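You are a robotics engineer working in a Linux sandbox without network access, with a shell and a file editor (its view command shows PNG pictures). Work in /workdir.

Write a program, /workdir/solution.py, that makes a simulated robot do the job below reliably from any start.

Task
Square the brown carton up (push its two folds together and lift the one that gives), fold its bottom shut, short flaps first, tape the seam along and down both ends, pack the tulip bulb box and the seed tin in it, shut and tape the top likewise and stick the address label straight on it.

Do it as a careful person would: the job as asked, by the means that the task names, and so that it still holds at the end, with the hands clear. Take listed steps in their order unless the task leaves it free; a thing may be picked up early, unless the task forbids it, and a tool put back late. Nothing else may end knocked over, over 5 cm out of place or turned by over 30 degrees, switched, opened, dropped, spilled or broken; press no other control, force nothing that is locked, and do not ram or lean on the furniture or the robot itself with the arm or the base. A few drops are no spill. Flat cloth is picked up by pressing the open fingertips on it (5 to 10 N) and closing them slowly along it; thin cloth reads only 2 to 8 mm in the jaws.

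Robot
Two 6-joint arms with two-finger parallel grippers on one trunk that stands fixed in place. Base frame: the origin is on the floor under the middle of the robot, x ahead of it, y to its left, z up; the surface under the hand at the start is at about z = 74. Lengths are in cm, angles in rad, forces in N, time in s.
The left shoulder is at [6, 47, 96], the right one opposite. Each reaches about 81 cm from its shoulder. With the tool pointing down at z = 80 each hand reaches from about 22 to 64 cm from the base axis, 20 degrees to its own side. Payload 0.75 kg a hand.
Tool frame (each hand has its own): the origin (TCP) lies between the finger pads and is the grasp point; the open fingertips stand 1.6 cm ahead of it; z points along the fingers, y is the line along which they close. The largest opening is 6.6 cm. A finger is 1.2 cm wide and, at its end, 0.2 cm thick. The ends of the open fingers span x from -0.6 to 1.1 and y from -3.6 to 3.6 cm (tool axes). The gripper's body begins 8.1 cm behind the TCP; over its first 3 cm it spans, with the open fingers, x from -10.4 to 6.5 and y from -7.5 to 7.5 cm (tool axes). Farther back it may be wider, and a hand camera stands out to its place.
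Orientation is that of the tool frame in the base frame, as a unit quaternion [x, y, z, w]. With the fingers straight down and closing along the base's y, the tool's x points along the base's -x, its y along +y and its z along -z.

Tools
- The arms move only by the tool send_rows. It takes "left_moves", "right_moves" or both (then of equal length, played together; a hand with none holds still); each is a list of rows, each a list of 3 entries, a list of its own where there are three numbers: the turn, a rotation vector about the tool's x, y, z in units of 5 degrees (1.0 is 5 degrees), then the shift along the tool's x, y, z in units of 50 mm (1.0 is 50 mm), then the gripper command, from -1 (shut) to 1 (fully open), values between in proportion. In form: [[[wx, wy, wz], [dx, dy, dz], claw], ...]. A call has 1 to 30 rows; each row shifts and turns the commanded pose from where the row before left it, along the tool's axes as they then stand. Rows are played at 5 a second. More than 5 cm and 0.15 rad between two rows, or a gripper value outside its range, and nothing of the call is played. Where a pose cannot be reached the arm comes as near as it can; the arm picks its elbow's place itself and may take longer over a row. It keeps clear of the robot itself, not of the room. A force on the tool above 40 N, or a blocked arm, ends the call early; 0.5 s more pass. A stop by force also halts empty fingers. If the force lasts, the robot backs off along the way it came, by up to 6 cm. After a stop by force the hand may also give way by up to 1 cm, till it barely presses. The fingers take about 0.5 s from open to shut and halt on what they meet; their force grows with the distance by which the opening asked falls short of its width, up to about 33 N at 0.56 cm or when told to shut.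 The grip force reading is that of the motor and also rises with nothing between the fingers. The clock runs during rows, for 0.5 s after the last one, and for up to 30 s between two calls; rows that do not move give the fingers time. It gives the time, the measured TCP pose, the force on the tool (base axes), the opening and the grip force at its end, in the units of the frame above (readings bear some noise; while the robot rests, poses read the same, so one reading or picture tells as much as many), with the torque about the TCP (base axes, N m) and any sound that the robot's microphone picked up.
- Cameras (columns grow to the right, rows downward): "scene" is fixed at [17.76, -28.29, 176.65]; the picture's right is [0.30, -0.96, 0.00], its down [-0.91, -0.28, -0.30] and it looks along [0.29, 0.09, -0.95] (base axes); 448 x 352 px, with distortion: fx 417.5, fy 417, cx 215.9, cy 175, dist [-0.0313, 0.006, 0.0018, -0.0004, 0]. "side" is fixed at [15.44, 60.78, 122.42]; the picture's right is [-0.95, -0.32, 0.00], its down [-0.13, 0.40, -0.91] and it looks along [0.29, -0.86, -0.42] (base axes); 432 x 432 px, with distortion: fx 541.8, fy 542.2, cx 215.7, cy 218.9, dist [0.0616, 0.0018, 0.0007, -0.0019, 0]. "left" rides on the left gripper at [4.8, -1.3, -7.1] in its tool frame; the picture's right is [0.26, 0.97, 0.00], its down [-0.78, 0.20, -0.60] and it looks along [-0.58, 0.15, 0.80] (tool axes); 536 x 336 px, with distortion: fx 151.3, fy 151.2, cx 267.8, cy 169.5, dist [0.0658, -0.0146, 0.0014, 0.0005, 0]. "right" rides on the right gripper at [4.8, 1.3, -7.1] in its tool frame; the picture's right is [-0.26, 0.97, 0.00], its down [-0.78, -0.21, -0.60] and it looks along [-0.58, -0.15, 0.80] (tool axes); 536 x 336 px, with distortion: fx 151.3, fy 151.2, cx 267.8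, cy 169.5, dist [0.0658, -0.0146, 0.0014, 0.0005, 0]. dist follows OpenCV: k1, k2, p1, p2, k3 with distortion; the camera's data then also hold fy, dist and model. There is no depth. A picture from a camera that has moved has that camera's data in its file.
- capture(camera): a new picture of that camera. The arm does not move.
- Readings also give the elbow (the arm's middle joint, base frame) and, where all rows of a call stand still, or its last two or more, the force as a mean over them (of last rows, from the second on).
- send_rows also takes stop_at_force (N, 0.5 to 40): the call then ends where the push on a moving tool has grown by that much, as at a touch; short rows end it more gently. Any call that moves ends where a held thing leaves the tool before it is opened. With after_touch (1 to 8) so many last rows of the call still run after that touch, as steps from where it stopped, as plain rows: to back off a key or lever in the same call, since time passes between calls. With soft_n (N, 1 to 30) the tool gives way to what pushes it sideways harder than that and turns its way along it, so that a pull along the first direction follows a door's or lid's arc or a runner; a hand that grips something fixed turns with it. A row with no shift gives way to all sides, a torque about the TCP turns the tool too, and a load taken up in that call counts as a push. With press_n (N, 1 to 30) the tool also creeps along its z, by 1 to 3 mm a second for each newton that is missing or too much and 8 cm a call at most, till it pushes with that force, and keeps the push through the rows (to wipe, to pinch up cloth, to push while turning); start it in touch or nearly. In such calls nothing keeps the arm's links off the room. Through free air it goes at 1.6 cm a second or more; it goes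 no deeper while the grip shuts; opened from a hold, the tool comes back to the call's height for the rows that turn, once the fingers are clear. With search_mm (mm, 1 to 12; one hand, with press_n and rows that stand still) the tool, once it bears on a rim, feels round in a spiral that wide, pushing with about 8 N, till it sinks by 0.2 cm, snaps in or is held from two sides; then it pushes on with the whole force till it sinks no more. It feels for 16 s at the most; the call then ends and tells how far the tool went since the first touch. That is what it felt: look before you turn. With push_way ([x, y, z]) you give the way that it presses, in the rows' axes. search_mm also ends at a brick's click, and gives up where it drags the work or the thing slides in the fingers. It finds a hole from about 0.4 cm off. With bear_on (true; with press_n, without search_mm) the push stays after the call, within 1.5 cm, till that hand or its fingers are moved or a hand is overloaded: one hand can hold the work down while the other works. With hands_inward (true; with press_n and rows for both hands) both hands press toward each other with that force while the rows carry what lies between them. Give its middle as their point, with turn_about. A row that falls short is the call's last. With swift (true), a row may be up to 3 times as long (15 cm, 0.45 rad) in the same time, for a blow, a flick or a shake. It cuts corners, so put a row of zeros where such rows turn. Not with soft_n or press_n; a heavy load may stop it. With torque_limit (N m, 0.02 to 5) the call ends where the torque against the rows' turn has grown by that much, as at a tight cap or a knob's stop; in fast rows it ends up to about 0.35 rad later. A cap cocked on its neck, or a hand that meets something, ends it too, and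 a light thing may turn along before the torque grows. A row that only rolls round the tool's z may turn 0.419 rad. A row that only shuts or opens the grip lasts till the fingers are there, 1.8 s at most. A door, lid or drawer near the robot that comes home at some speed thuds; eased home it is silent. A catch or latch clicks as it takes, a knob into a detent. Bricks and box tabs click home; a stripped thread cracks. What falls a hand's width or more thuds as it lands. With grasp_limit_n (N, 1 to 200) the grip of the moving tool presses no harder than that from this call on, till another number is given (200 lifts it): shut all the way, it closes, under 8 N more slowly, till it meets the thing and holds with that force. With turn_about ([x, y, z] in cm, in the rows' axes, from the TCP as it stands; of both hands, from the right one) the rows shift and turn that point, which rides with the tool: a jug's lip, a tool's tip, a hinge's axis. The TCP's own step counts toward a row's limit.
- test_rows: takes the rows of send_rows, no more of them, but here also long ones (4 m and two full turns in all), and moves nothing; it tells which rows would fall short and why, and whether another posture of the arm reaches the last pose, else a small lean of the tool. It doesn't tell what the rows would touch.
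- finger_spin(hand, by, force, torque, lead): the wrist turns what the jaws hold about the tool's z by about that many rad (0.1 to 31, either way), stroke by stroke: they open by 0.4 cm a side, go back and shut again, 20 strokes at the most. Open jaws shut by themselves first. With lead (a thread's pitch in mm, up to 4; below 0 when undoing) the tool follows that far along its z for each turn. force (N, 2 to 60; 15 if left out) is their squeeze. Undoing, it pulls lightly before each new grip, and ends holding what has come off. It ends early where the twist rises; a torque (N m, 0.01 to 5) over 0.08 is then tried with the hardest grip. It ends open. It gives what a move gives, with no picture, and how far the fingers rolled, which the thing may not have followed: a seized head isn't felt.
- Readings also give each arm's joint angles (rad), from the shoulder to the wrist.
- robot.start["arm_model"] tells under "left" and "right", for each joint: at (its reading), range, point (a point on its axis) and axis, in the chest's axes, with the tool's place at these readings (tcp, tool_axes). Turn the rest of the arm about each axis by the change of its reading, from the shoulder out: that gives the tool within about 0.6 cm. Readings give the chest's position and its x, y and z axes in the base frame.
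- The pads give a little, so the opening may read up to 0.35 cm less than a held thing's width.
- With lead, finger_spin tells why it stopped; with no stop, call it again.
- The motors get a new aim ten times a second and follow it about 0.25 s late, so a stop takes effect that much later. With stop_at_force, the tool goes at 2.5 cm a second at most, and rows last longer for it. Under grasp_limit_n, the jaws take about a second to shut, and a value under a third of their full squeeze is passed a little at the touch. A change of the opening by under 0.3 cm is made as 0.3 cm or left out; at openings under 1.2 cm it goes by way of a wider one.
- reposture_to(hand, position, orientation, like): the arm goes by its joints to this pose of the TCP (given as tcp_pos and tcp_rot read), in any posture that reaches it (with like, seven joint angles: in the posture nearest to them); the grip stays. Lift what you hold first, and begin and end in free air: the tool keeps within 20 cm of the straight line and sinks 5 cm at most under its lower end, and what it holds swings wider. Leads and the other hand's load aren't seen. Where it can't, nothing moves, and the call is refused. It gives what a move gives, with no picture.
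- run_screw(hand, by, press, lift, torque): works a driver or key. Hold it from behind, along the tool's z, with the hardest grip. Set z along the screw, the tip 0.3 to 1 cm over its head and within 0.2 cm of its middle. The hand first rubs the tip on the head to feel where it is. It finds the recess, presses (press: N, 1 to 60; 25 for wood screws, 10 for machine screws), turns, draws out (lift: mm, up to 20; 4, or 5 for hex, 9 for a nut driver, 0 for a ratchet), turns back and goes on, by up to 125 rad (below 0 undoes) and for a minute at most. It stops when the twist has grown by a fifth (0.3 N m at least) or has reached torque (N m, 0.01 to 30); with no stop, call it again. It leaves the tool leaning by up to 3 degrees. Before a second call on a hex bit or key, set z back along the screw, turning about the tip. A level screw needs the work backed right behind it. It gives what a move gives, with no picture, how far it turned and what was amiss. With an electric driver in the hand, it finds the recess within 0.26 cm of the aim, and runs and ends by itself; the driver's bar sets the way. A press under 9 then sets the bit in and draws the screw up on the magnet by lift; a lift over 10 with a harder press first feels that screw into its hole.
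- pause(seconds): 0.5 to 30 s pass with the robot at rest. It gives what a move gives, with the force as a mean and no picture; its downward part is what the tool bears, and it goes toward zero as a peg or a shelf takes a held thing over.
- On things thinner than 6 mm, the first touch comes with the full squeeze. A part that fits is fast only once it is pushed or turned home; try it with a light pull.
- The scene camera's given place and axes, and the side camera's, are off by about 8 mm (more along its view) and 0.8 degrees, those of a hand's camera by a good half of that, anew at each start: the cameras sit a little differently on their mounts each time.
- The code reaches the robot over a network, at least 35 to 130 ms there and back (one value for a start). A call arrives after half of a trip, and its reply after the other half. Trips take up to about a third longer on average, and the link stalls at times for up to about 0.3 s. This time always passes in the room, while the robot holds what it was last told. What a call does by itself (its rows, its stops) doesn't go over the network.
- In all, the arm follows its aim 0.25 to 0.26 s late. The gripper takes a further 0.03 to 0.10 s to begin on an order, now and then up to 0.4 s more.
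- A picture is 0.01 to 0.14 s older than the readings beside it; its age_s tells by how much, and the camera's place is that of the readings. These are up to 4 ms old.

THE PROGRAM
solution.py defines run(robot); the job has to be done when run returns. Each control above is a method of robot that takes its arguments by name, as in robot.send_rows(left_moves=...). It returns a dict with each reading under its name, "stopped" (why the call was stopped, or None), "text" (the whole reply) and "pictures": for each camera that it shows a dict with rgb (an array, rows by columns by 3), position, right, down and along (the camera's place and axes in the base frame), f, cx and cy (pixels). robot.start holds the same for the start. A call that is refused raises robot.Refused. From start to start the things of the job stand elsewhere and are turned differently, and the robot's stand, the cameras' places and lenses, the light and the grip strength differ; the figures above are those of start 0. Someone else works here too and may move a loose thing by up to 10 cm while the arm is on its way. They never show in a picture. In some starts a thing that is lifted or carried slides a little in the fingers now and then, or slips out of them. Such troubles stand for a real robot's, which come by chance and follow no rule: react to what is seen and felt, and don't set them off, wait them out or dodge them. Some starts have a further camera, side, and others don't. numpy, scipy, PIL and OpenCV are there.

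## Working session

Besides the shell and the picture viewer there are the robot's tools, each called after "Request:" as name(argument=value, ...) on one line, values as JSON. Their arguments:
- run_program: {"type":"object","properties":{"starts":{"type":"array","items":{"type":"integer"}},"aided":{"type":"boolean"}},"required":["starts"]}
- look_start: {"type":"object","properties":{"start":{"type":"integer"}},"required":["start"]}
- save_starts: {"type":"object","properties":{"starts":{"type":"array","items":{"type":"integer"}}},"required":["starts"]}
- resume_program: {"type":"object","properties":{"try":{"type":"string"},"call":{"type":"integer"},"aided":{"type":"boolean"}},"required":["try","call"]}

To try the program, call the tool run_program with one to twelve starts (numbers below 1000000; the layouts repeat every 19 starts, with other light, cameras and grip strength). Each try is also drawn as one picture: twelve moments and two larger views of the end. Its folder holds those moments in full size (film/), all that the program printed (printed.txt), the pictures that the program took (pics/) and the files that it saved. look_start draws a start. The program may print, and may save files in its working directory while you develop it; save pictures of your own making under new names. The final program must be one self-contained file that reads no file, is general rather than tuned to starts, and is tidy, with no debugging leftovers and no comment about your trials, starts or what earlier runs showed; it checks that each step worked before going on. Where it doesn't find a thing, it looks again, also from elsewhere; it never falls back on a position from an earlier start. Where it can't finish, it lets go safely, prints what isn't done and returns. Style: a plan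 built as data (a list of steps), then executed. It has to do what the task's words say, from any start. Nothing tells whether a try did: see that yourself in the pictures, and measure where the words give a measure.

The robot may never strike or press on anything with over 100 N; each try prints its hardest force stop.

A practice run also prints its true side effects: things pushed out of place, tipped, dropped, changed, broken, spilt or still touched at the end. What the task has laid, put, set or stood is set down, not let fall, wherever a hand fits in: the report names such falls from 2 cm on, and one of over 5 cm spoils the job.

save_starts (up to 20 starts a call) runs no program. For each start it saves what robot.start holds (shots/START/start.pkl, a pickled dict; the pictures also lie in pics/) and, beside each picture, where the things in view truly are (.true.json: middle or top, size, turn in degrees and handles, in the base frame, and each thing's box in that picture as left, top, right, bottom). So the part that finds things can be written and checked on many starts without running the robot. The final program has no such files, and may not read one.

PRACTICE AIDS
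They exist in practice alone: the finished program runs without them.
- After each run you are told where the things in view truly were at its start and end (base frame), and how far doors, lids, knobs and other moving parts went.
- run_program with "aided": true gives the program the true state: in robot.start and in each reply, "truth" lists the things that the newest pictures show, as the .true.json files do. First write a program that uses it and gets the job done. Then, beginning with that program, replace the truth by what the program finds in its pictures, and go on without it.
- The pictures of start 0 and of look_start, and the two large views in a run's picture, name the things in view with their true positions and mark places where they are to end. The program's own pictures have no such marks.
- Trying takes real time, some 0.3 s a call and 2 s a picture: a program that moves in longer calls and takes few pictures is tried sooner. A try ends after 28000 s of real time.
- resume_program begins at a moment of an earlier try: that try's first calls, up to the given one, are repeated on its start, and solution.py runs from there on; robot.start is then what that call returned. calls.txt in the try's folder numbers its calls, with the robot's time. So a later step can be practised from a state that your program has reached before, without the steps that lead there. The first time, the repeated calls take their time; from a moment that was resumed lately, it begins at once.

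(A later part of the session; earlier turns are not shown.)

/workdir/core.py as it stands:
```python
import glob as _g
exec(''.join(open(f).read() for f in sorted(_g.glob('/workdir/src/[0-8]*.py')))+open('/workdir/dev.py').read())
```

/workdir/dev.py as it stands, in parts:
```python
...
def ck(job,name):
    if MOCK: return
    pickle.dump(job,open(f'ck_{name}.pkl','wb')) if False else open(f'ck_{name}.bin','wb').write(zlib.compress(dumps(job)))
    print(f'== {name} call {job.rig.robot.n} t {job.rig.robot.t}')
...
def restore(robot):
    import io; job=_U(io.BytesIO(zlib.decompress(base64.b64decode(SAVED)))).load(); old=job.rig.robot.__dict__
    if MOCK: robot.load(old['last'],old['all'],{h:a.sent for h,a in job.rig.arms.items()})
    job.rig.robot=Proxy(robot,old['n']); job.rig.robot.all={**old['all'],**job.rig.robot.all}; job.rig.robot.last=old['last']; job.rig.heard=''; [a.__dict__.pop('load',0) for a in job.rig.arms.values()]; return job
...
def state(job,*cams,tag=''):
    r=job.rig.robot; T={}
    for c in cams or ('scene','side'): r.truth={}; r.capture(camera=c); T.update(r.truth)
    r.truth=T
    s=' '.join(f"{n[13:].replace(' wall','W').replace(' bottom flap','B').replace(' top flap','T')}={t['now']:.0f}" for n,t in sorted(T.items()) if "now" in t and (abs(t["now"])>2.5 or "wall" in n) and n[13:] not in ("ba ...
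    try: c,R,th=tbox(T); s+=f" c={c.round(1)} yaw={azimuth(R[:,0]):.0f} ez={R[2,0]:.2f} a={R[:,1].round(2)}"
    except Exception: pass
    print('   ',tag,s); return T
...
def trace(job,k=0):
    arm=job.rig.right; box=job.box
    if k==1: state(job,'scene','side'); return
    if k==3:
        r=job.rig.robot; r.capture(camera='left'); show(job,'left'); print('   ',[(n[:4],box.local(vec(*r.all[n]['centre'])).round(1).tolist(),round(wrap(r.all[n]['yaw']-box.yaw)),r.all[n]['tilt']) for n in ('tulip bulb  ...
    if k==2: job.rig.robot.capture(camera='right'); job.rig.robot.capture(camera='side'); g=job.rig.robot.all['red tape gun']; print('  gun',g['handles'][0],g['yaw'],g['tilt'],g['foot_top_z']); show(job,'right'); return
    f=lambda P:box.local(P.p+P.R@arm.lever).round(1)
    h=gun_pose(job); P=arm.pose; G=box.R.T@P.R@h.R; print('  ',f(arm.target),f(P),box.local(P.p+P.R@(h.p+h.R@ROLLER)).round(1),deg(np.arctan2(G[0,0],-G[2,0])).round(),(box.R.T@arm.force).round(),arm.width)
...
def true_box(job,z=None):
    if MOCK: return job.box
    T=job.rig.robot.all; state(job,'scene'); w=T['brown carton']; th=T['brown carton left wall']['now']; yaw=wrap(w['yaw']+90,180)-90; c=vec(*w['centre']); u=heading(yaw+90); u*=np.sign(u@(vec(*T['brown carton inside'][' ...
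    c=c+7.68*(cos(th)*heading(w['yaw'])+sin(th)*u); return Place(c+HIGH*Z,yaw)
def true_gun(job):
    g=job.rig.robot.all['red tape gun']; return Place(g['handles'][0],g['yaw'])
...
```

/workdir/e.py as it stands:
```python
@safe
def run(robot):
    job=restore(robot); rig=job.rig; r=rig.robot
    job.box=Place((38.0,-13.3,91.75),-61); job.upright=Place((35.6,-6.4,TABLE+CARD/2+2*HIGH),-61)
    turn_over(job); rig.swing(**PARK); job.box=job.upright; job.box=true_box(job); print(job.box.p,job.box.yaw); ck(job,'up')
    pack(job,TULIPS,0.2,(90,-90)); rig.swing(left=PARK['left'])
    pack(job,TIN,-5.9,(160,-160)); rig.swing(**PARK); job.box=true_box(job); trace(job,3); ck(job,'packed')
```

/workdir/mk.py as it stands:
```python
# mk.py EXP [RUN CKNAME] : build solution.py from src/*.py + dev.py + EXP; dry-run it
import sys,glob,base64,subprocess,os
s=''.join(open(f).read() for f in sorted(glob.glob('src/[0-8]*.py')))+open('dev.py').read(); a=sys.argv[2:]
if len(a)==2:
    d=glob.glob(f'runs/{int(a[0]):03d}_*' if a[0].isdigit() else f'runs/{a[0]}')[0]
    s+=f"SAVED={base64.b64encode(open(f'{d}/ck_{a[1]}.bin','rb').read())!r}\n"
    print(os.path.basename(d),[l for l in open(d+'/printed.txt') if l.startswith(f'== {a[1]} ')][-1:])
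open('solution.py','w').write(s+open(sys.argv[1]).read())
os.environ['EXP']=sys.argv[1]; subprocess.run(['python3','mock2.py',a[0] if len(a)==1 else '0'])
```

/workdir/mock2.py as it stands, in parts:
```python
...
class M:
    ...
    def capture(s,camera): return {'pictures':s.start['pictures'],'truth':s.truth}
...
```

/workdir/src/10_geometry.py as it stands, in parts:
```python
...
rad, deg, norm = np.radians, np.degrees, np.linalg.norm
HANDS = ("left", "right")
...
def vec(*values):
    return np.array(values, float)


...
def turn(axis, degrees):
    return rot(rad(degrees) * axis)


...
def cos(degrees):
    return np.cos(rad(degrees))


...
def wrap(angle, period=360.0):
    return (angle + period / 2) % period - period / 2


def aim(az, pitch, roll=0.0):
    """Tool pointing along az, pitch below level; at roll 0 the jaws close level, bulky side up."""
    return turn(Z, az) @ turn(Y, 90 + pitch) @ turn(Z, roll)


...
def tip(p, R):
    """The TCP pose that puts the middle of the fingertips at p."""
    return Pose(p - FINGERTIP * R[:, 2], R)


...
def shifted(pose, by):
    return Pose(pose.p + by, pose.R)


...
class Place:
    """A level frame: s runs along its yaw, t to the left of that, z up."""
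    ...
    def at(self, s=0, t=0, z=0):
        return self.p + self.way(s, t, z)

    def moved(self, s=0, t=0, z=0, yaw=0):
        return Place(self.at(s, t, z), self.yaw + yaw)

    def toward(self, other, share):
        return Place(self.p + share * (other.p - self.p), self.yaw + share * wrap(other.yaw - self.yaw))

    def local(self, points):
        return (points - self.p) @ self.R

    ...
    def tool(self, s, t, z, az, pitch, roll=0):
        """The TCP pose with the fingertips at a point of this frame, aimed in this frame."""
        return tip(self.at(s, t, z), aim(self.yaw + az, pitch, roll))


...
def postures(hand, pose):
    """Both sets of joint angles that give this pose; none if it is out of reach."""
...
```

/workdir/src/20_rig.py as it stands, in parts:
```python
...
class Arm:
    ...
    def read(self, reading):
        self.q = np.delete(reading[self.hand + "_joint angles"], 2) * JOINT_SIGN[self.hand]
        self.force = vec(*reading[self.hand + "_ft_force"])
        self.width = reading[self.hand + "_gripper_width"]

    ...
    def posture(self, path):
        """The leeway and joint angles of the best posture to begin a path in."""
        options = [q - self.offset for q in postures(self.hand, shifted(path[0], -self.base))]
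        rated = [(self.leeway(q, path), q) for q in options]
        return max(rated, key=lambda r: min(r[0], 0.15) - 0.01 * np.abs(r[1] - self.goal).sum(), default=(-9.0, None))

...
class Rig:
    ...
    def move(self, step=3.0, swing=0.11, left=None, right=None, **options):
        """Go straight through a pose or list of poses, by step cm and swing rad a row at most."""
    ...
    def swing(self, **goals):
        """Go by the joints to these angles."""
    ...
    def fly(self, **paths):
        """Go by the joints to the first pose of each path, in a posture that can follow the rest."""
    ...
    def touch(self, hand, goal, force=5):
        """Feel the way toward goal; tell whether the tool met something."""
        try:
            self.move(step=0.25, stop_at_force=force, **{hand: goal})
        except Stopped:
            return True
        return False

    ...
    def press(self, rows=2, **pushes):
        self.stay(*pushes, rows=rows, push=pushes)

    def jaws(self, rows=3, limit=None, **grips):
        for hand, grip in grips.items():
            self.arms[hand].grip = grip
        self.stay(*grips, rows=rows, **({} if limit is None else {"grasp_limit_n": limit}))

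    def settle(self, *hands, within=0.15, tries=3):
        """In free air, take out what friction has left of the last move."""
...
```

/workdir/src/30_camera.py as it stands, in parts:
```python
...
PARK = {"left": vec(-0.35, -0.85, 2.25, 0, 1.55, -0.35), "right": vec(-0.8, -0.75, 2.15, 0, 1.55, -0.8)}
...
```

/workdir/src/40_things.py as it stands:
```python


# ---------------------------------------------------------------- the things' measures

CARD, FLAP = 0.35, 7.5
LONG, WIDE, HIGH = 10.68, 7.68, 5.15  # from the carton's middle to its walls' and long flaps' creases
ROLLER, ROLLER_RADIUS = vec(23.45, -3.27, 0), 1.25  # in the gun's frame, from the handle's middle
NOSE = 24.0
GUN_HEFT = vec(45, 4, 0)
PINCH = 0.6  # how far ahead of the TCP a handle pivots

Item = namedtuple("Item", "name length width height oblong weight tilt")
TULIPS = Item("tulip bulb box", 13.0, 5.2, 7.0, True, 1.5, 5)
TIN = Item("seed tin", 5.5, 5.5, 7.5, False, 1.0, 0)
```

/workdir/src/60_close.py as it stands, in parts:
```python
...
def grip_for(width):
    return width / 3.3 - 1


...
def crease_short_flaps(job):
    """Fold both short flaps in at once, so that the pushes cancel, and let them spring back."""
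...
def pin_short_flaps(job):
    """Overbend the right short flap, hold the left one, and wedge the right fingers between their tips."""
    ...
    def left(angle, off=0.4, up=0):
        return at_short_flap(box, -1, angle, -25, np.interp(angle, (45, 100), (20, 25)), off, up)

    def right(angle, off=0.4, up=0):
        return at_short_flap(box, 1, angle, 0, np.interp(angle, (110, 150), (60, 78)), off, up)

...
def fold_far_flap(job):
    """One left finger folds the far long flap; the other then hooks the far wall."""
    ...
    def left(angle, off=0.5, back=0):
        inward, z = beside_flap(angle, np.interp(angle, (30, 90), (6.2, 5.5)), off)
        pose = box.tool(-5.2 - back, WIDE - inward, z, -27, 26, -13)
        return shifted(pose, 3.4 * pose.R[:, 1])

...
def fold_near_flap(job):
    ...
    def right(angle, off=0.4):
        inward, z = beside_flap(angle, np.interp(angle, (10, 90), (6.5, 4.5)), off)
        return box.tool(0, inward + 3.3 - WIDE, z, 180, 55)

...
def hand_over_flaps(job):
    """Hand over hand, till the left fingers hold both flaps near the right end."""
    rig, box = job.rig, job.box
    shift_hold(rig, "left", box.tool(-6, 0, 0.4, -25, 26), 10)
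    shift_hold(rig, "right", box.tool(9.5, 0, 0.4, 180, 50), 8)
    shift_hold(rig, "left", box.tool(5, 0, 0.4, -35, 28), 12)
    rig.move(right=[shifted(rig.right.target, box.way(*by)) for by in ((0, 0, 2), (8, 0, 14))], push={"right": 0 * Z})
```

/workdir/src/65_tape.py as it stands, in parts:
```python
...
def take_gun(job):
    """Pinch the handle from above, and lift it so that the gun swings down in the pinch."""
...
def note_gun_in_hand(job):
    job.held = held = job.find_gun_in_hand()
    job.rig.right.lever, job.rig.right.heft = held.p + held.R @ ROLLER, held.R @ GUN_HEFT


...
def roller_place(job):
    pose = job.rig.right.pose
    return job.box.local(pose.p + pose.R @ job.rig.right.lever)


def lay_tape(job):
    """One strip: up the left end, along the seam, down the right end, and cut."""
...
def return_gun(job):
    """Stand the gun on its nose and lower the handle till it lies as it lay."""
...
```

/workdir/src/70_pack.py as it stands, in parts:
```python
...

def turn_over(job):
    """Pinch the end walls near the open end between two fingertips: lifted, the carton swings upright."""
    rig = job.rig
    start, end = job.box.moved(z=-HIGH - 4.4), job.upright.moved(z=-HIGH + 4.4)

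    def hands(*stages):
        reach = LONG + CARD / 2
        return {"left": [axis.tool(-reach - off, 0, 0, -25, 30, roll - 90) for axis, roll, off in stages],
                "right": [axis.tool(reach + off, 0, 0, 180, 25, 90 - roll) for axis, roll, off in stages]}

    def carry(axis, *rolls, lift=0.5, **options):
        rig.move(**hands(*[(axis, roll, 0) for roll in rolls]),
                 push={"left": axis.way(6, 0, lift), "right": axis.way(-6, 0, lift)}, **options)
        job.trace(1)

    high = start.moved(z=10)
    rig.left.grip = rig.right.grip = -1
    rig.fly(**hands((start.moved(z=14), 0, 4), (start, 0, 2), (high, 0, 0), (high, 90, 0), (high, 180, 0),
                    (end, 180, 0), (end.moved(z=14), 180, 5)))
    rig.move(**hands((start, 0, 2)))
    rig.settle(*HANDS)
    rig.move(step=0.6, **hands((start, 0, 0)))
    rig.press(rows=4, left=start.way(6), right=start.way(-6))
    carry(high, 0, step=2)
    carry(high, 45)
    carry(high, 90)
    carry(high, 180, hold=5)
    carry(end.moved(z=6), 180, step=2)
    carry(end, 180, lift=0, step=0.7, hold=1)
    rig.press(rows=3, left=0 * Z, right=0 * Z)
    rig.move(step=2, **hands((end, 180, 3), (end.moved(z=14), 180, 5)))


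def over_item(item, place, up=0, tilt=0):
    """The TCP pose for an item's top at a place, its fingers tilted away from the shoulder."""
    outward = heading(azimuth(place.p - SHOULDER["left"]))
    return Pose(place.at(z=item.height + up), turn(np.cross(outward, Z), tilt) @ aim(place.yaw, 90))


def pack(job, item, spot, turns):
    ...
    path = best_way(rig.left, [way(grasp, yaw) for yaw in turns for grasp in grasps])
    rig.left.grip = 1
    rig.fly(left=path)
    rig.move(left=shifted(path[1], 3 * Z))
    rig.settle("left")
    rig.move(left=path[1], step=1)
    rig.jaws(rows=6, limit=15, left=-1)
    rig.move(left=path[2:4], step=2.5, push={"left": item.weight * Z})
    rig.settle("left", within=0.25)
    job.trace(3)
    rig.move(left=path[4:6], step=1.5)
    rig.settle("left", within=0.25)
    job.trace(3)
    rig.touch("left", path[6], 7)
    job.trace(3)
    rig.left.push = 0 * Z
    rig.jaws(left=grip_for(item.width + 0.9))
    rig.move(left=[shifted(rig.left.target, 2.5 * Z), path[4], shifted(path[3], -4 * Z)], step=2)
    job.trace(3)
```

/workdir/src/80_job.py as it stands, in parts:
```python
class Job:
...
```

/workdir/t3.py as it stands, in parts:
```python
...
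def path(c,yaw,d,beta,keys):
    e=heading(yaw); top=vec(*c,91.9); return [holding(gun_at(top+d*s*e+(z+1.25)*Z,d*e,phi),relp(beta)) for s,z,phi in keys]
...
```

Request:
resume_program(try="073_start4", call=288, aided=true)

```text
start 4: the program ran to its end; ended at 444 s after 32 calls; force stops 0; side effects: none; picture: runs/076_start4/film.png
truly, at the start (base frame, cm): brown carton middle [36.9, -9.4, 74.2], turned -96.0 degrees; tulip bulb box middle [34.3, 11.4, 77.5], turned -30.0 degrees; brown carton inside top [32.4, -8.9, 81.8], turned -96.0 degrees; seed tin middle [30.4, 23.0, 77.7], turned 141.0 degrees; address label middle [55.1, 17.2, 81.5], turned -88.0 degrees; brown carton left wall middle [37.2, -6.4, 74.8], turned to 2.0 degrees (shut 90.0, open 0.0); brown carton left bottom flap middle [28.8, -5.5, 74.8], turned to 0.0 degrees (shut 90.0, open 0.0); brown carton front bottom flap middle [28.0, -8.4, 74.2], turned to 0.0 degrees (shut 90.0, open 0.0); brown carton back wall middle [35.3, -24.3, 75.1], turned to 178.0 degrees (shut 90.0, open 0.0); brown carton left top flap middle [45.6, -7.3, 74.8], turned to 0.0 degrees (shut 90.0, open 0.0); brown carton back bottom flap middle [26.4, -23.3, 75.1], turned to 0.0 degrees (shut 90.0, open 0.0); brown carton front top flap middle [45.7, -10.3, 74.2], turned to 0.0 degrees (shut 90.0, open 0.0); brown carton right wall middle [35.0, -27.3, 74.4], turned to 2.0 degrees (shut 90.0, open 0.0); brown carton back top flap middle [44.1, -25.2, 75.1], turned to 0.0 degrees (shut 90.0, open 0.0); brown carton right bottom flap middle [26.5, -26.4, 74.4], turned to -0.0 degrees (shut 90.0, open 0.0); label feeder middle [57.7, 17.3, 77.7], turned -88.0 degrees
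truly, at the end (base frame, cm): brown carton middle [25.3, -27.6, 74.2], turned -94.0 degrees; tulip bulb box middle [41.5, 22.5, 77.5], turned -40.0 degrees; brown carton inside top [20.9, -27.3, 81.8], turned -94.0 degrees; seed tin middle [30.4, 23.1, 77.7], turned 142.0 degrees; address label middle [55.1, 17.2, 81.5], turned -88.0 degrees; brown carton right wall middle [24.6, -38.4, 81.9], turned to 88.7 degrees (shut 90.0, open 0.0); brown carton right bottom flap middle [20.2, -34.3, 81.9], turned to 89.7 degrees (shut 90.0, open 0.0); brown carton right top flap middle [33.1, -38.9, 81.8], turned to 1.4 degrees (shut 90.0, open 0.0); brown carton back wall middle [25.3, -27.9, 89.5], turned to 91.3 degrees (shut 90.0, open 0.0); brown carton back bottom flap middle [20.2, -27.6, 85.7], turned to 89.3 degrees (shut 90.0, open 0.0); brown carton back top flap middle [34.1, -28.5, 89.2], turned to 4.8 degrees (shut 90.0, open 0.0); brown carton front bottom flap middle [20.3, -27.3, 78.0], turned to 89.9 degrees (shut 90.0, open 0.0)
truly, parts that move: brown carton left wall turns from 90 (shut) to 0 (open) degrees: 2 at the start, 2 to 88.7 on the way, 88.7 at the end; brown carton left bottom flap turns from 90 (shut) to 0 (open) degrees: 0 at the start, 0 to 89.7 on the way, 89.7 at the end; brown carton front bottom flap turns from 90 (shut) to 0 (open) degrees: 0 at the start, 0 to 89.9 on the way, 89.9 at the end; brown carton back wall turns from 90 (shut) to 0 (open) degrees: 178 at the start, 91.3 to 178 on the way, 91.3 at the end; brown carton left top flap turns from 90 (shut) to 0 (open) degrees: 0 at the start, 0 to 0.2 on the way, 0.2 at the end; brown carton back bottom flap turns from 90 (shut) to 0 (open) degrees: 0 at the start, 0 to 89.3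 on the way, 89.3 at the end; brown carton front top flap turns from 90 (shut) to 0 (open) degrees: 0 at the start, 0 to 5.3 on the way, 0.9 at the end; brown carton right wall turns from 90 (shut) to 0 (open) degrees: 2 at the start, 2 to 88.7 on the way, 88.7 at the end
     backB=89 frontB=90 leftB=90 leftW=89 rightB=90 c=[ 37.8 -13.2  97.2] yaw=-59 ez=0.04 a=[ 0.05 -0.02 -1.  ]
     backB=89 frontB=90 leftB=90 leftW=89 rightB=90 c=[ 25.8 -27.2  86.6] yaw=-70 ez=-0.50 a=[0.95 0.27 0.13]
     backB=89 frontB=90 leftB=90 leftW=89 rightB=90 c=[ 24.3 -26.2  81.9] yaw=-86 ez=0.00 a=[1.   0.07 0.  ]
     backB=89 frontB=90 leftB=90 leftW=89 rightB=90 c=[ 24.3 -26.2  81.9] yaw=-86 ez=0.00 a=[1.   0.07 0.  ]
     backB=89 frontB=90 leftB=90 leftW=89 rightB=90 c=[ 24.3 -26.2  81.9] yaw=-86 ez=0.00 a=[1.   0.07 0.  ]
     backB=89 backT=19 frontB=90 leftB=90 leftW=89 rightB=90 c=[ 24.5 -26.2  82. ] yaw=-86 ez=0.00 a=[ 1.    0.07 -0.03]
     backB=89 backT=5 frontB=90 rightB=90 c=[ 25.3 -27.7  81.9] yaw=-93 ez=0.00 a=[ 1.   -0.06  0.  ]
[ 17.63 -27.24  79.35] -94.0
== up call 319 t 444.0
FAIL Trouble('the left hand cannot work at [42. 22. 89.]') [1096, 949] pack(job,TULIPS,0.2,(90,-90)); rig.swing(left=PARK['left'])
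```

```bash
cd /workdir
python3 - <<'E'
s=open('src/70_pack.py').read()
a=s.index('def turn_over'); b=s.index('def over_item')
s=s[:a]+'''def turn_over(job):
    """Squeeze the end walls between the open fingertips, level with the centre of mass, and roll both hands."""
    rig = job.rig
    start, end = job.box.moved(z=-HIGH - 1.3), job.upright.moved(z=-HIGH + 1.3)
    high = [Place((*place.p[:2], 95), place.yaw) for place in (start, end)]
    turning = [(high[0].toward(high[1], angle / 180), angle, 0) for angle in range(0, 181, 20)]
    stages = [(start.moved(z=14), 0, 4), (start, 0, 2), (start, 0, 0), *turning,
              (end.moved(z=1.5), 180, 0), (end, 180, 0), (end, 180, 3), (end.moved(z=16), 180, 5)]

    def hands(way, part=slice(None)):
        return {hand: [tip(axis.at(side * (LONG + CARD / 2 + off)),
                           turn(axis.way(1), way * angle) @ aim(axis.yaw + 90 + 90 * side, pitch * cos(angle), 180))
                       for axis, angle, off in stages[part]]
                for hand, side, pitch in (("left", -1, 14), ("right", 1, 20))}

    way = max((1, -1), key=lambda w: min(rig.arms[hand].posture(path)[0] for hand, path in hands(w).items()))

    def go(first, last, squeeze=8, lift=0.5, **options):
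        axis = stages[first][0]
        rig.move(**hands(way, slice(first, last)), **options,
                 push={"left": axis.way(squeeze, 0, lift), "right": axis.way(-squeeze, 0, lift)})
        if squeeze: job.trace(1)

    rig.left.grip = rig.right.grip = 1
    rig.fly(**hands(way))
    go(1, 2, 0, 0)
    rig.settle(*HANDS)
    go(2, 3, 0, 0, step=0.6)
    rig.press(rows=4, left=start.way(8), right=start.way(-8))
    go(3, 4, step=2)
    go(4, 7)
    go(7, 10)
    go(10, -3, step=2)
    go(-3, -2, lift=0, step=0.5, hold=1)
    rig.press(rows=3, left=0 * Z, right=0 * Z)
    go(-2, None, 0, 0, step=2)


'''+s[b:]
open('src/70_pack.py','w').write(s)
E
python3 mk.py e.py 73 back
```

```text
  File "solution.py", line 1045, in run
    try: f(robot)
         ~^^^^^^^
  File "solution.py", line 1100, in run
    turn_over(job); rig.swing(**PARK); job.box=job.upright; job.box=true_box(job); print(job.box.p,job.box.yaw); ck(job,'up')
    ~~~~~~~~~^^^^^
  File "solution.py", line 920, in turn_over
    rig.fly(**hands(way))
    ~~~~~~~^^^^^^^^^^^^^^
  File "solution.py", line 381, in fly
    raise Trouble(f"the {hand} hand cannot work at {path[0].p.round()}")
<run_path>.Trouble: the left hand cannot work at [ 30.   1. 100.]

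073_start4 ['== back call 288 t 402.3\n']
```

```bash
cd /workdir && python3 - <<'E'
exec(open('core.py').read())
for nm,b0,b1 in (('far',Place((38,-13.3,0),-61),Place((35.6,-6.4,0),-61)),):
  for way in (1,-1):
    print(way)
    for z,ang,sh in ((99,0,0),(85,0,0),(95,0,0),(95,40,.2),(95,90,.5),(95,140,.8),(95,180,1),(80.6,180,1),(96,180,1)):
        ax=b0.toward(b1,sh).moved(z=z); o=''
        for hand,side,pitch in (('left',-1,14),('right',1,20)):
            P=tip(ax.at(side*10.85),turn(ax.way(1),way*ang)@aim(ax.yaw+90+90*side,pitch*cos(ang),180)); o+=str([deg(q)[3:].round().astype(int).tolist() for q in postures(hand,P)])+'   '
        print(z,ang,o)
E
```

```text
1
99 0 [[176, 26, 3], [-4, -26, -177]]   [[63, 100, 59], [-117, -100, -121]]   
85 0 [[177, 48, 1], [-3, -48, -179]]   [[61, 91, 43], [-119, -91, -137]]   
95 0 [[176, 33, 2], [-4, -33, -178]]   [[62, 97, 54], [-118, -97, -126]]   
95 40 [[162, 45, 52], [-18, -45, -128]]   [[74, 91, 8], [-106, -91, -172]]   
95 90 [[179, 61, 91], [-1, -61, -89]]   [[78, 104, -42], [-102, -104, 138]]   
95 140 [[-165, 49, 131], [15, -49, -49]]   [[67, 104, -84], [-113, -104, 96]]   
95 180 [[180, 40, -180], [0, -40, 0]]   [[67, 90, -124], [-113, -90, 56]]   
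80.6 180 [[180, 65, -180], [0, -65, 0]]   [[68, 83, -140], [-112, -83, 40]]   
96 180 [[180, 37, -180], [0, -37, 0]]   [[67, 90, -122], [-113, -90, 58]]   
-1
99 0 [[176, 26, 3], [-4, -26, -177]]   [[63, 100, 59], [-117, -100, -121]]   
85 0 [[177, 48, 1], [-3, -48, -179]]   [[61, 91, 43], [-119, -91, -137]]   
95 0 [[176, 33, 2], [-4, -33, -178]]   [[62, 97, 54], [-118, -97, -126]]   
95 40 [[-167, 45, -49], [13, -45, 131]]   [[65, 108, 95], [-115, -108, -85]]   
95 90 [[179, 61, -89], [-1, -61, 91]]   [[78, 104, 138], [-102, -104, -42]]   
95 140 [[164, 49, -131], [-16, -49, 49]]   [[77, 87, -172], [-103, -87, 8]]   
95 180 [[180, 40, -180], [0, -40, 0]]   [[67, 90, -124], [-113, -90, 56]]   
80.6 180 [[180, 65, -180], [0, -65, 0]]   [[68, 83, -140], [-112, -83, 40]]   
96 180 [[180, 37, -180], [0, -37, 0]]   [[67, 90, -122], [-113, -90, 58]]   
```

```bash
cd /workdir && python3 - <<'E'
s=open('src/70_pack.py').read()
s=s.replace('''                           turn(axis.way(1), way * angle) @ aim(axis.yaw + 90 + 90 * side, pitch * cos(angle), 180))
                       for axis, angle, off in stages[part]]
                for hand, side, pitch in (("left", -1, 14), ("right", 1, 20))}
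''','''                           turn(axis.way(1), way * (angle + lead))
                           @ aim(axis.yaw + 90 + 90 * side, pitch * cos(angle + lead), 180))
                       for axis, angle, off in stages[part]]
                for hand, side, pitch, lead in (("left", -1, 15, 15), ("right", 1, 20, 0))}
''')
open('src/70_pack.py','w').write(s)
E
python3 mk.py e.py 73 back
```

```text
mock ok, calls 49 rows 422 min room 0.083 hands near (e.py line: cm) {}
073_start4 ['== back call 288 t 402.3\n']
```

Request:
resume_program(try="073_start4", call=288, aided=true)

```text
start 4: the program ran to its end; ended at 463 s after 42 calls; force stops 0; side effects: none; picture: runs/077_start4/film.png
truly, at the start (base frame, cm): brown carton middle [36.9, -9.4, 74.2], turned -96.0 degrees; tulip bulb box middle [34.3, 11.4, 77.5], turned -30.0 degrees; brown carton inside top [32.4, -8.9, 81.8], turned -96.0 degrees; seed tin middle [30.4, 23.0, 77.7], turned 141.0 degrees; address label middle [55.1, 17.2, 81.5], turned -88.0 degrees; brown carton left wall middle [37.2, -6.4, 74.8], turned to 2.0 degrees (shut 90.0, open 0.0); brown carton left bottom flap middle [28.8, -5.5, 74.8], turned to 0.0 degrees (shut 90.0, open 0.0); brown carton front bottom flap middle [28.0, -8.4, 74.2], turned to 0.0 degrees (shut 90.0, open 0.0); brown carton back wall middle [35.3, -24.3, 75.1], turned to 178.0 degrees (shut 90.0, open 0.0); brown carton left top flap middle [45.6, -7.3, 74.8], turned to 0.0 degrees (shut 90.0, open 0.0); brown carton back bottom flap middle [26.4, -23.3, 75.1], turned to 0.0 degrees (shut 90.0, open 0.0); brown carton front top flap middle [45.7, -10.3, 74.2], turned to 0.0 degrees (shut 90.0, open 0.0); brown carton right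 wall middle [35.0, -27.3, 74.4], turned to 2.0 degrees (shut 90.0, open 0.0); brown carton back top flap middle [44.1, -25.2, 75.1], turned to 0.0 degrees (shut 90.0, open 0.0); brown carton right bottom flap middle [26.5, -26.4, 74.4], turned to -0.0 degrees (shut 90.0, open 0.0); label feeder middle [57.7, 17.3, 77.7], turned -88.0 degrees
truly, at the end (base frame, cm): brown carton middle [42.0, -2.6, 79.2], turned -61.0 degrees; tulip bulb box middle [36.0, -6.4, 77.9], turned 29.0 degrees; seed tin middle [30.4, 23.1, 77.7], turned 142.0 degrees; address label middle [55.1, 17.2, 81.5], turned -88.0 degrees; brown carton back top flap middle [28.8, -10.1, 88.3], turned to 0.3 degrees (shut 90.0, open 0.0); brown carton front top flap middle [42.1, -2.6, 88.1], turned to 1.1 degrees (shut 90.0, open 0.0); brown carton back wall middle [28.7, -10.2, 79.4], turned to 91.3 degrees (shut 90.0, open 0.0); brown carton back bottom flap middle [32.0, -8.4, 74.3], turned to 89.3 degrees (shut 90.0, open 0.0); brown carton front bottom flap middle [38.6, -4.4, 74.2], turned to 89.9 degrees (shut 90.0, open 0.0); brown carton right top flap middle [40.6, -15.7, 87.8], turned to 0.3 degrees (shut 90.0, open 0.0); brown carton left top flap middle [30.3, 3.0, 87.8], turned to 0.0 degrees (shut 90.0, open 0.0); brown carton right wall middle [40.5, -15.8, 79.3], turned to 88.7 degrees (shut 90.0, open 0.0); brown carton right bottom flap middle [38.5, -12.5, 74.6], turned to 89.7 degrees (shut 90.0, open 0.0); brown carton left bottom flap middle [32.1, -0.3, 74.6], turned to 89.7 degrees (shut 90.0, open 0.0); brown carton left wall middle [30.3, 3.0, 79.3], turned to 88.7 degrees (shut 90.0, open 0.0); label feeder middle [57.7, 17.3, 77.7], turned -88.0 degrees
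truly, parts that move: brown carton left wall turns from 90 (shut) to 0 (open) degrees: 2 at the start, 2 to 88.7 on the way, 88.7 at the end; brown carton left bottom flap turns from 90 (shut) to 0 (open) degrees: 0 at the start, 0 to 89.7 on the way, 89.7 at the end; brown carton front bottom flap turns from 90 (shut) to 0 (open) degrees: 0 at the start, 0 to 89.9 on the way, 89.9 at the end; brown carton back wall turns from 90 (shut) to 0 (open) degrees: 178 at the start, 91.3 to 178 on the way, 91.3 at the end; brown carton left top flap turns from 90 (shut) to 0 (open) degrees: 0 at the start, 0 to 0 on the way, 0 at the end; brown carton back bottom flap turns from 90 (shut) to 0 (open) degrees: 0 at the start, 0 to 89.3 on the way, 89.3 at the end; brown carton front top flap turns from 90 (shut) to 0 (open) degrees: 0 at the start, 0 to 3.2 on the way, 1.1 at the end; brown carton right wall turns from 90 (shut) to 0 (open) degrees: 2 at the start, 2 to 88.7 on the way, 88.7 at the end
     backB=89 frontB=90 leftB=90 leftW=89 rightB=90 c=[ 37.8 -12.9  96. ] yaw=-59 ez=0.02 a=[ 0.02 -0.01 -1.  ]
     backB=89 frontB=90 leftB=90 leftW=89 rightB=90 c=[ 35.8 -11.4  95.2] yaw=-57 ez=-0.01 a=[ 0.73  0.48 -0.49]
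     backB=89 frontB=90 leftB=90 leftW=89 rightB=90 c=[36.1 -8.6 94.4] yaw=-58 ez=0.04 a=[0.72 0.47 0.5 ]
     backB=89 frontB=90 leftB=90 leftW=89 rightB=90 c=[35.  -6.4 81.1] yaw=-62 ez=0.00 a=[0. 0. 1.]
     backB=89 frontB=90 leftB=90 leftW=89 rightB=90 c=[35.1 -6.4 79.6] yaw=-62 ez=-0.00 a=[0.01 0.   1.  ]
     
[35.37 -6.47 84.35] -61.0
== up call 314 t 441.1
 l tip [33.3 -2.8 99.5] err [-0.01 -0.07 -0.04] [-0.2  0.3 -0.3] F [-5.  9. -5.] w 5.08
    [('tuli', [-4.0, 0.4, 13.3], 90, 12), ('seed', [-28.3, 10.0, -6.7], -157, 0)]
 l tip [35.5 -6.8 83.2] err [-0.02 -0.05  0.03] [ 0.   0.1 -0.1] F [-5. 10. -2.] w 5.08
    [('tuli', [0.3, 0.5, -3.0], 90, 5), ('seed', [-28.3, 10.0, -6.7], -157, 0)]
  [ 328 ["stopped in row 5 (left hand): the force on the tool changed by as much as was asked; the commanded pose now lies on the row's line, as far along as the tool got"] ]
 l tip [35.4 -6.6 81.4] err [0. 0. 0.] [0. 0. 0.] F [ 5. -9. -2.] w 5.08
    [('tuli', [0.1, 0.5, -4.8], 90, 4), ('seed', [-28.3, 10.0, -6.7], -157, 0)]
FAIL Trouble('the left hand cannot reach [35. -7. 86.]') [1102, 970] pack(job,TULIPS,0.2,(90,-90)); rig.swing(left=PARK['left'])
```

```bash
cd /workdir
python3 - <<'E'
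s=open('src/70_pack.py').read()
s=s.replace("rig.move(left=[shifted(rig.left.target, 2.5 * Z), path[4], shifted(path[3], -4 * Z)], step=2)","rig.move(left=[path[5], path[4], path[3]], step=2)")
open('src/70_pack.py','w').write(s)
E
cat > e.py <<'E'
@safe
def run(robot):
    job=restore(robot); rig=job.rig; r=rig.robot
    pack(job,TULIPS,0.2,(90,-90)); rig.swing(left=PARK['left'])
    pack(job,TIN,-5.9,(160,-160)); rig.swing(**PARK); job.box=true_box(job); trace(job,3); ck(job,'packed')
    crease_short_flaps(job); job.box=true_box(job); ck(job,'creased')
    pin_short_flaps(job); state(job); ck(job,'pinned')
    fold_far_flap(job); job.box=true_box(job)
    fold_near_flap(job); job.box=true_box(job); ck(job,'both')
    hand_over_flaps(job); job.box=true_box(job); ck(job,'held')
E
python3 mk.py e.py 77 up
```

```text
mock ok, calls 106 rows 630 min room 0.1 hands near (e.py line: cm) {}
077_start4 ['== up call 314 t 441.1\n']
```

Request:
resume_program(try="077_start4", call=314, aided=true)

```text
start 4: the program ran to its end; ended at 602 s after 112 calls; force stops 0; side effects: order carton back top is still touched; order carton front top is still touched; picture: runs/078_start4/film.png
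truly, at the start (base frame, cm): brown carton middle [36.9, -9.4, 74.2], turned -96.0 degrees; tulip bulb box middle [34.3, 11.4, 77.5], turned -30.0 degrees; brown carton inside top [32.4, -8.9, 81.8], turned -96.0 degrees; seed tin middle [30.4, 23.0, 77.7], turned 141.0 degrees; address label middle [55.1, 17.2, 81.5], turned -88.0 degrees; brown carton left wall middle [37.2, -6.4, 74.8], turned to 2.0 degrees (shut 90.0, open 0.0); brown carton left bottom flap middle [28.8, -5.5, 74.8], turned to 0.0 degrees (shut 90.0, open 0.0); brown carton front bottom flap middle [28.0, -8.4, 74.2], turned to 0.0 degrees (shut 90.0, open 0.0); brown carton back wall middle [35.3, -24.3, 75.1], turned to 178.0 degrees (shut 90.0, open 0.0); brown carton left top flap middle [45.6, -7.3, 74.8], turned to 0.0 degrees (shut 90.0, open 0.0); brown carton back bottom flap middle [26.4, -23.3, 75.1], turned to 0.0 degrees (shut 90.0, open 0.0); brown carton front top flap middle [45.7, -10.3, 74.2], turned to 0.0 degrees (shut 90.0, open 0.0); brown carton right wall middle [35.0, -27.3, 74.4], turned to 2.0 degrees (shut 90.0, open 0.0); brown carton back top flap middle [44.1, -25.2, 75.1], turned to 0.0 degrees (shut 90.0, open 0.0); brown carton right bottom flap middle [26.5, -26.4, 74.4], turned to -0.0 degrees (shut 90.0, open 0.0); label feeder middle [57.7, 17.3, 77.7], turned -88.0 degrees
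truly, at the end (base frame, cm): brown carton middle [41.7, -2.6, 79.3], turned -60.0 degrees; address label middle [55.1, 17.2, 81.5], turned -88.0 degrees; brown carton right top flap middle [38.5, -12.5, 83.9], turned to 90.0 degrees (shut 90.0, open 0.0); brown carton front top flap middle [38.4, -4.4, 84.3], turned to 89.9 degrees (shut 90.0, open 0.0); brown carton back top flap middle [31.9, -8.6, 84.3], turned to 90.3 degrees (shut 90.0, open 0.0); brown carton right wall middle [40.4, -15.8, 79.2], turned to 88.7 degrees (shut 90.0, open 0.0); brown carton left top flap middle [31.8, -0.5, 83.9], turned to 90.0 degrees (shut 90.0, open 0.0); brown carton back wall middle [28.5, -10.5, 79.2], turned to 91.3 degrees (shut 90.0, open 0.0); brown carton left wall middle [29.8, 2.8, 79.2], turned to 88.7 degrees (shut 90.0, open 0.0); red tape gun middle [48.6, -46.8, 76.9], turned 26.0 degrees; label feeder middle [57.7, 17.3, 77.7], turned -88.0 degrees; leaflet middle [78.5, -23.9, 87.3], turned -94.0 degrees
truly, parts that move: brown carton left wall turns from 90 (shut) to 0 (open) degrees: 2 at the start, 2 to 88.7 on the way, 88.7 at the end; brown carton left bottom flap turns from 90 (shut) to 0 (open) degrees: 0 at the start, 0 to 89.7 on the way, 89.7 at the end; brown carton front bottom flap turns from 90 (shut) to 0 (open) degrees: 0 at the start, 0 to 89.9 on the way, 89.8 at the end; brown carton back wall turns from 90 (shut) to 0 (open) degrees: 178 at the start, 91.3 to 178 on the way, 91.3 at the end; brown carton left top flap turns from 90 (shut) to 0 (open) degrees: 0 at the start, 0 to 95.6 on the way, 90 at the end; brown carton back bottom flap turns from 90 (shut) to 0 (open) degrees: 0 at the start, 0 to 89.8 on the way, 89.8 at the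 end; brown carton front top flap turns from 90 (shut) to 0 (open) degrees: 0 at the start, 0 to 90.4 on the way, 89.9 at the end; brown carton right wall turns from 90 (shut) to 0 (open) degrees: 2 at the start, 2 to 88.7 on the way, 88.7 at the end
-2.8 99.5] err [ 0.04 -0.09 -0.08] [-0.1  0.2 -0.3] F [-5.  9. -6.] w 5.08
    [('tuli', [-3.9, 0.5, 13.4], 90, 12), ('seed', [-28.3, 10.0, -6.7], -157, 0)]
 l tip [35.5 -6.8 83.2] err [-0.02 -0.   -0.15] [-0.2 -0.1 -0.1] F [-6. 10. -2.] w 5.08
    [('tuli', [0.2, 0.5, -3.1], 90, 5), ('seed', [-28.3, 10.0, -6.7], -157, 0)]
  [ 327 ["stopped in row 9 (left hand): the force on the tool changed by as much as was asked; the commanded pose now lies on the row's line, as far along as the tool got"] ]
 l tip [35.4 -6.5 80.9] err [0. 0. 0.] [0. 0. 0.] F [-5.  7. -2.] w 5.08
    [('tuli', [-0.1, 0.6, -5.2], 90, 4), ('seed', [-28.3, 10.0, -6.7], -157, 0)]
 l tip [33.3 -2.8 99.5] err [ 0.12 -0.01  1.09] [-1.3 -0.6  0.5] F [ 1. -1. -4.] w 6.08
    [('tuli', [0.2, 0.6, -6.5], 89, 1), ('seed', [-28.3, 10.0, -6.7], -157, 0)]
 l tip [ 32.7  -1.6 100. ] err [ 0.06 -0.03 -0.08] [ 0.   0.1 -0.2] F [-3.  4. -2.] w 5.36
    [('tuli', [0.2, 0.6, -6.5], 89, 1), ('seed', [-5.9, 0.1, 13.4], -103, 12)]
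 l tip [32.5 -1.3 83.7] err [ 0.08 -0.02 -0.09] [ 0.2 -0.2 -0.2] F [ 5. -8. -2.] w 5.36
    [('tuli', [0.2, 0.6, -6.5], 89, 1), ('seed', [-6.6, 0.0, -2.8], -103, 0)]
  [ 346 ["stopped in row 8 (left hand): the force on the tool changed by as much as was asked; the commanded pose now lies on the row's line, as far along as the tool got"] ]
 l tip [32.3 -1.4 82.9] err [0. 0. 0.] [0. 0. 0.] F [-4.  7. -2.] w 5.36
    [('tuli', [0.2, 0.6, -6.5], 89, 1), ('seed', [-6.6, -0.3, -3.5], -103, 0)]
 l tip [ 32.7  -1.6 100. ] err [ 0.27 -0.18  0.73] [-0.5 -0.1 -0.1] F [ 1. -1. -2.] w 6.36
    [('tuli', [0.2, 0.6, -6.5], 90, 1), ('seed', [-6.6, -0.2, -5.9], -103, 1)]
     
 l tip [ 21.5  42.3 104.4] err [-0.02 -0.    1.15] [-1.2 -1.7  0. ] F [ 1. -1.  2.] w 6.36
    [('tuli', [0.2, 0.6, -6.5], 90, 1), ('seed', [-6.6, -0.2, -5.9], -103, 1)]
== packed call 353 t 497.4
     backB=89 frontB=90 leftT=44 leftW=89 rightB=90 rightT=47 c=[35.3 -6.4 79.3] yaw=-61 ez=-0.00 a=[0.01 0.   1.  ]
== creased call 361 t 512.5
     backB=90 frontB=90 leftT=90 leftW=89 rightB=90 rightT=83 c=[35.4 -6.2 79.3] yaw=-61 ez=0.00 a=[0. 0. 1.]
== pinned call 386 t 550.4
     backB=90 frontT=90 leftT=90 leftW=89 rightB=90 rightT=90 c=[35.2 -6.5 79.3] yaw=-60 ez=0.00 a=[0. 0. 1.]
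     backT=90 frontT=90 leftT=90 leftW=89 rightT=90 c=[35.1 -6.5 79.3] yaw=-60 ez=0.00 a=[0. 0. 1.]
== both call 408 t 581.7
     backT=90 frontT=90 leftT=90 leftW=89 rightT=90 c=[35.1 -6.5 79.2] yaw=-60 ez=0.00 a=[0. 0. 1.]
== held call 426 t 601.6
```

```bash
cd /workdir
python3 - <<'E'
s=open('src/70_pack.py').read()
s=s.replace('''    job.trace(3)
    rig.touch("left", path[6], 7)
    job.trace(3)
    rig.left.push = 0 * Z
''','''    rig.move(left=path[6], step=0.7, hold=1)
    job.trace(3)
    rig.left.push, rig.left.trim = 0 * Z, np.zeros(6)
''').replace('''    rig.settle("left", within=0.25)
    job.trace(3)
''','''    rig.settle("left", within=0.25)
''')
open('src/70_pack.py','w').write(s)
E
cat > src/75_label.py <<'E'


# ---------------------------------------------------------------- the label

def take_label(job):
    """Pinch the end that overhangs the feeder and peel the label off."""
    rig, label = job.rig, job.find_label()
    job.label_az = -20

    def hand(s, z=0, pitch=12):
        return label.tool(s - LABEL[0] / 2, 0, z, job.label_az, pitch, -90)

    rig.left.grip = 0
    rig.fly(left=[hand(-3, 14, 30), hand(-3), hand(2), hand(-8, 14)])
    rig.move(left=hand(-3))
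    rig.settle("left")
    rig.move(left=hand(1.8), step=1)
    rig.settle("left")
    rig.jaws(rows=5, limit=200, left=-1)
    rig.move(left=[hand(0, 1), hand(-4, 2), hand(-8, 6), hand(-8, 16)], step=1)
    job.trace(4)


def stick_label(job):
    """Lay the label on the far half of the top; the right fingers dab it down before the left ones let go."""
    rig, box = job.rig, job.box
    pinched = 1.8 - LABEL[0] / 2

    def left(s, z, pitch=26):
        return box.tool(pinched + s, 3.4, z, job.label_az, pitch, -90)

    def right(s, z):
        return box.tool(s, 3.4, z, 180, 65)

    def dab(s):
        rig.move(right=[shifted(rig.right.target, 1.2 * Z), right(s, 1.5)], push={"right": 0 * Z})
        rig.move(right=right(s, 0.4), step=0.6)
        rig.press(right=-6 * Z)

    rig.right.grip = grip_for(4.2)
    rig.fly(right=[right(10, 14), right(4.5, 0), right(-5, 0)])
    rig.move(left=[left(0, 12, 15), left(0, 8, 15)])
    rig.settle("left")
    job.trace(4)
    rig.move(left=left(0, 3, 20), step=1)
    rig.move(left=left(0, 0.6), step=0.7)
    rig.settle("left")
    job.trace(4)
    rig.move(right=right(4.7, 3))
    rig.settle("right")
    for s in (4.7, 2.2, -0.3):
        dab(s)
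        job.trace(4)
    rig.move(left=left(0, 1.1), grip={"left": grip_for(1.2)}, hold=2)
    rig.move(left=left(-3, 1.1), step=0.5)
    job.trace(4)
    rig.move(left=[left(-10, 3), left(-14, 14)], step=2)
    for s in (-2.6, -4.9):
        dab(s)
        job.trace(4)
    rig.move(right=[right(-4.9, 3), right(5, 14)], push={"right": 0 * Z})
E
echo 'LABEL = (11.4, 7.6)' >> src/40_things.py
python3 - <<'E'
s=open('/workdir/dev.py').read()
s=s.replace("    if k==3:","""    if k==4:
        r=job.rig.robot; r.capture(camera='side'); l=r.all['address label']; print('   label',box.local(vec(*l['centre'])).round(1),round(wrap(l['yaw']+90-box.yaw)),l['tilt'],l['foot_top_z']); return
    if k==3:""")
s+='''
def true_label(job):
    l=job.rig.robot.all['address label']; return Place(l['centre'],l['yaw']+90)
Job.find_label=true_label
'''
open('/workdir/dev.py','w').write(s)
E
cat > e.py <<'E'
@safe
def run(robot):
    job=restore(robot); rig=job.rig; r=rig.robot
    Job.trace=lambda j,k=0: trace(j,k) if k else print(roller_place(j).round(1),end=' ')
    job.gun=true_gun(job); take_gun(job); note_gun_in_hand(job); lay_tape(job); return_gun(job); rig.swing(**PARK); job.box=true_box(job); r.capture(camera='side'); ck(job,'shut')
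    take_label(job); ck(job,'label'); stick_label(job); rig.swing(**PARK); trace(job,4); state(job)
E
python3 mk.py e.py 78 held
```

```text
mock ok, calls 93 rows 493 min room 0.188 hands near (e.py line: cm) {}
078_start4 ['== held call 426 t 601.6\n']
```

Request:
resume_program(try="078_start4", call=426, aided=true)

```text
start 4: the program ran to its end; ended at 763 s after 110 calls; force stops 0; side effects: none; picture: runs/079_start4/film.png
truly, at the start (base frame, cm): brown carton middle [36.9, -9.4, 74.2], turned -96.0 degrees; tulip bulb box middle [34.3, 11.4, 77.5], turned -30.0 degrees; brown carton inside top [32.4, -8.9, 81.8], turned -96.0 degrees; seed tin middle [30.4, 23.0, 77.7], turned 141.0 degrees; address label middle [55.1, 17.2, 81.5], turned -88.0 degrees; brown carton left wall middle [37.2, -6.4, 74.8], turned to 2.0 degrees (shut 90.0, open 0.0); brown carton left bottom flap middle [28.8, -5.5, 74.8], turned to 0.0 degrees (shut 90.0, open 0.0); brown carton front bottom flap middle [28.0, -8.4, 74.2], turned to 0.0 degrees (shut 90.0, open 0.0); brown carton back wall middle [35.3, -24.3, 75.1], turned to 178.0 degrees (shut 90.0, open 0.0); brown carton left top flap middle [45.6, -7.3, 74.8], turned to 0.0 degrees (shut 90.0, open 0.0); brown carton back bottom flap middle [26.4, -23.3, 75.1], turned to 0.0 degrees (shut 90.0, open 0.0); brown carton front top flap middle [45.7, -10.3, 74.2], turned to 0.0 degrees (shut 90.0, open 0.0); brown carton right wall middle [35.0, -27.3, 74.4], turned to 2.0 degrees (shut 90.0, open 0.0); brown carton back top flap middle [44.1, -25.2, 75.1], turned to 0.0 degrees (shut 90.0, open 0.0); brown carton right bottom flap middle [26.5, -26.4, 74.4], turned to -0.0 degrees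 (shut 90.0, open 0.0); label feeder middle [57.7, 17.3, 77.7], turned -88.0 degrees
truly, at the end (base frame, cm): brown carton middle [41.5, -2.9, 79.2], turned -61.0 degrees; tulip bulb box middle [35.6, -6.9, 77.8], turned 30.0 degrees; seed tin middle [31.5, -1.5, 78.5], turned -162.0 degrees; address label middle [37.6, -5.3, 84.5], turned -153.0 degrees
truly, parts that move: brown carton left wall turns from 90 (shut) to 0 (open) degrees: 2 at the start, 2 to 88.7 on the way, 88.6 at the end; brown carton left bottom flap turns from 90 (shut) to 0 (open) degrees: 0 at the start, 0 to 89.7 on the way, 89.7 at the end; brown carton front bottom flap turns from 90 (shut) to 0 (open) degrees: 0 at the start, 0 to 90 on the way, 90 at the end; brown carton back wall turns from 90 (shut) to 0 (open) degrees: 178 at the start, 91.3 to 178 on the way, 91.4 at the end; brown carton left top flap turns from 90 (shut) to 0 (open) degrees: 0 at the start, 0 to 95.1 on the way, 90 at the end; brown carton back bottom flap turns from 90 (shut) to 0 (open) degrees: 0 at the start, 0 to 90 on the way, 90 at the end; brown carton front top flap turns from 90 (shut) to 0 (open) degrees: 0 at the start, 0 to 90.4 on the way, 90.3 at the end; brown carton right wall turns from 90 (shut) to 0 (open) degrees: 2 at the start, 2 to 88.7 on the way, 88.6 at the end
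  held [-0.84  0.09  0.89] 46.0
  held [-0.42  0.14  0.7 ] 46.5
[-12.6   0.3  -5.7] RIP [-8.6  1.2 -5. ] SNAP, RIP [-8.4  0.7 -3.2] RIP [-8.2  0.5  0.6] [-7.7  0.2  1.6] [-10.4  -1.1   3.1] [-8.5 -0.6  2.2] [-8.9 -1.2  1.7] [-4.4 -0.7  1.7] SNAP [0.8 0.2 1.5] [5.9 0.3 1.5] RIP [10.  -0.2  1.2] [14.   1.7  3. ] [14.2  0.7 -0.5] == wall call 461 t 666.3
RIP [12.1 -1.1  0.2] [12.1 -0.4 -0.4] [12.2 -0.  -1.4] [12.2  0.  -2.3] [12.1  0.2 -3. ]      backB=90 backT=90 frontT=90 leftT=90 leftW=89 rightT=90 c=[35.  -6.6 79.2] yaw=-61 ez=0.00 a=[0. 0. 1.]
[ 8.7  1.  -1.8] SNAP   gun [51.1, -47.0, 99.1] 24.0 62 [75.6, 105.9]
 r tip [ 51.2 -47.4  98.7] err [0.09 0.06 0.29] [-0.3 -0.7  0.2] F [ 1.  0. -2.] w 2.16
  gun [42.3, -51.8, 76.9] 28.0 0 [74.0, 79.8]
 r tip [ 41.7 -52.   76. ] err [0.88 0.07 0.6 ] [ 0.2 -1.8  0.2] F [-7.  0.  8.] w 2.18
     
== shut call 485 t 698.4
   label [-15.4  19.6  11.7] 62 26 [93.7, 98.4]
== label call 494 t 714.8
   label [-0.5  2.9  5.8] -1 30 [87.4, 93.0]
   label [0.3 3.  0.8] -2 5 [84.4, 86.0]
   label [0.2 3.  0.8] -2 5 [84.4, 86.0]
   label [0.2 3.  0.8] -2 4 [84.4, 86.0]
   label [0.2 3.  0.8] -2 4 [84.4, 85.9]
   label [0.1 3.  0.4] -2 2 [84.4, 85.2]
   label [0.1 3.  0.2] -2 0 [84.4, 84.7]
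   label [0.1 3.  0.1] -2 0 [84.4, 84.5]
   label [0.2 2.9 0.1] -2 0 [84.4, 84.5]
```

```bash
cd /workdir
ls runs/079_start4/film | tr '\n' ' '; python3 - <<'E'
import glob
from PIL import Image
F=sorted(glob.glob('/workdir/runs/079_start4/pics/*.png'))
S=[f for f in F if 'scene' in f]; D=[f for f in F if 'side' in f]
M=Image.new('RGB',(1020,340))
M.paste(Image.open(S[-1]).crop((170,140,320,290)).resize((340,340),Image.LANCZOS),(0,0))
M.paste(Image.open(D[-1]).crop((120,160,300,340)).resize((340,340),Image.LANCZOS),(340,0))
M.paste(Image.open(D[1]).crop((130,120,370,360)).resize((340,340),Image.LANCZOS),(680,0))
M.save('/workdir/v/a.png')
E
```

```text
00_441s.png 01_466s.png 02_491s.png 03_546s.png 04_575s.png 05_602s.png 06_635s.png 07_669s.png 08_672s.png 09_736s.png 10_763s.png 11_763s.png 
```

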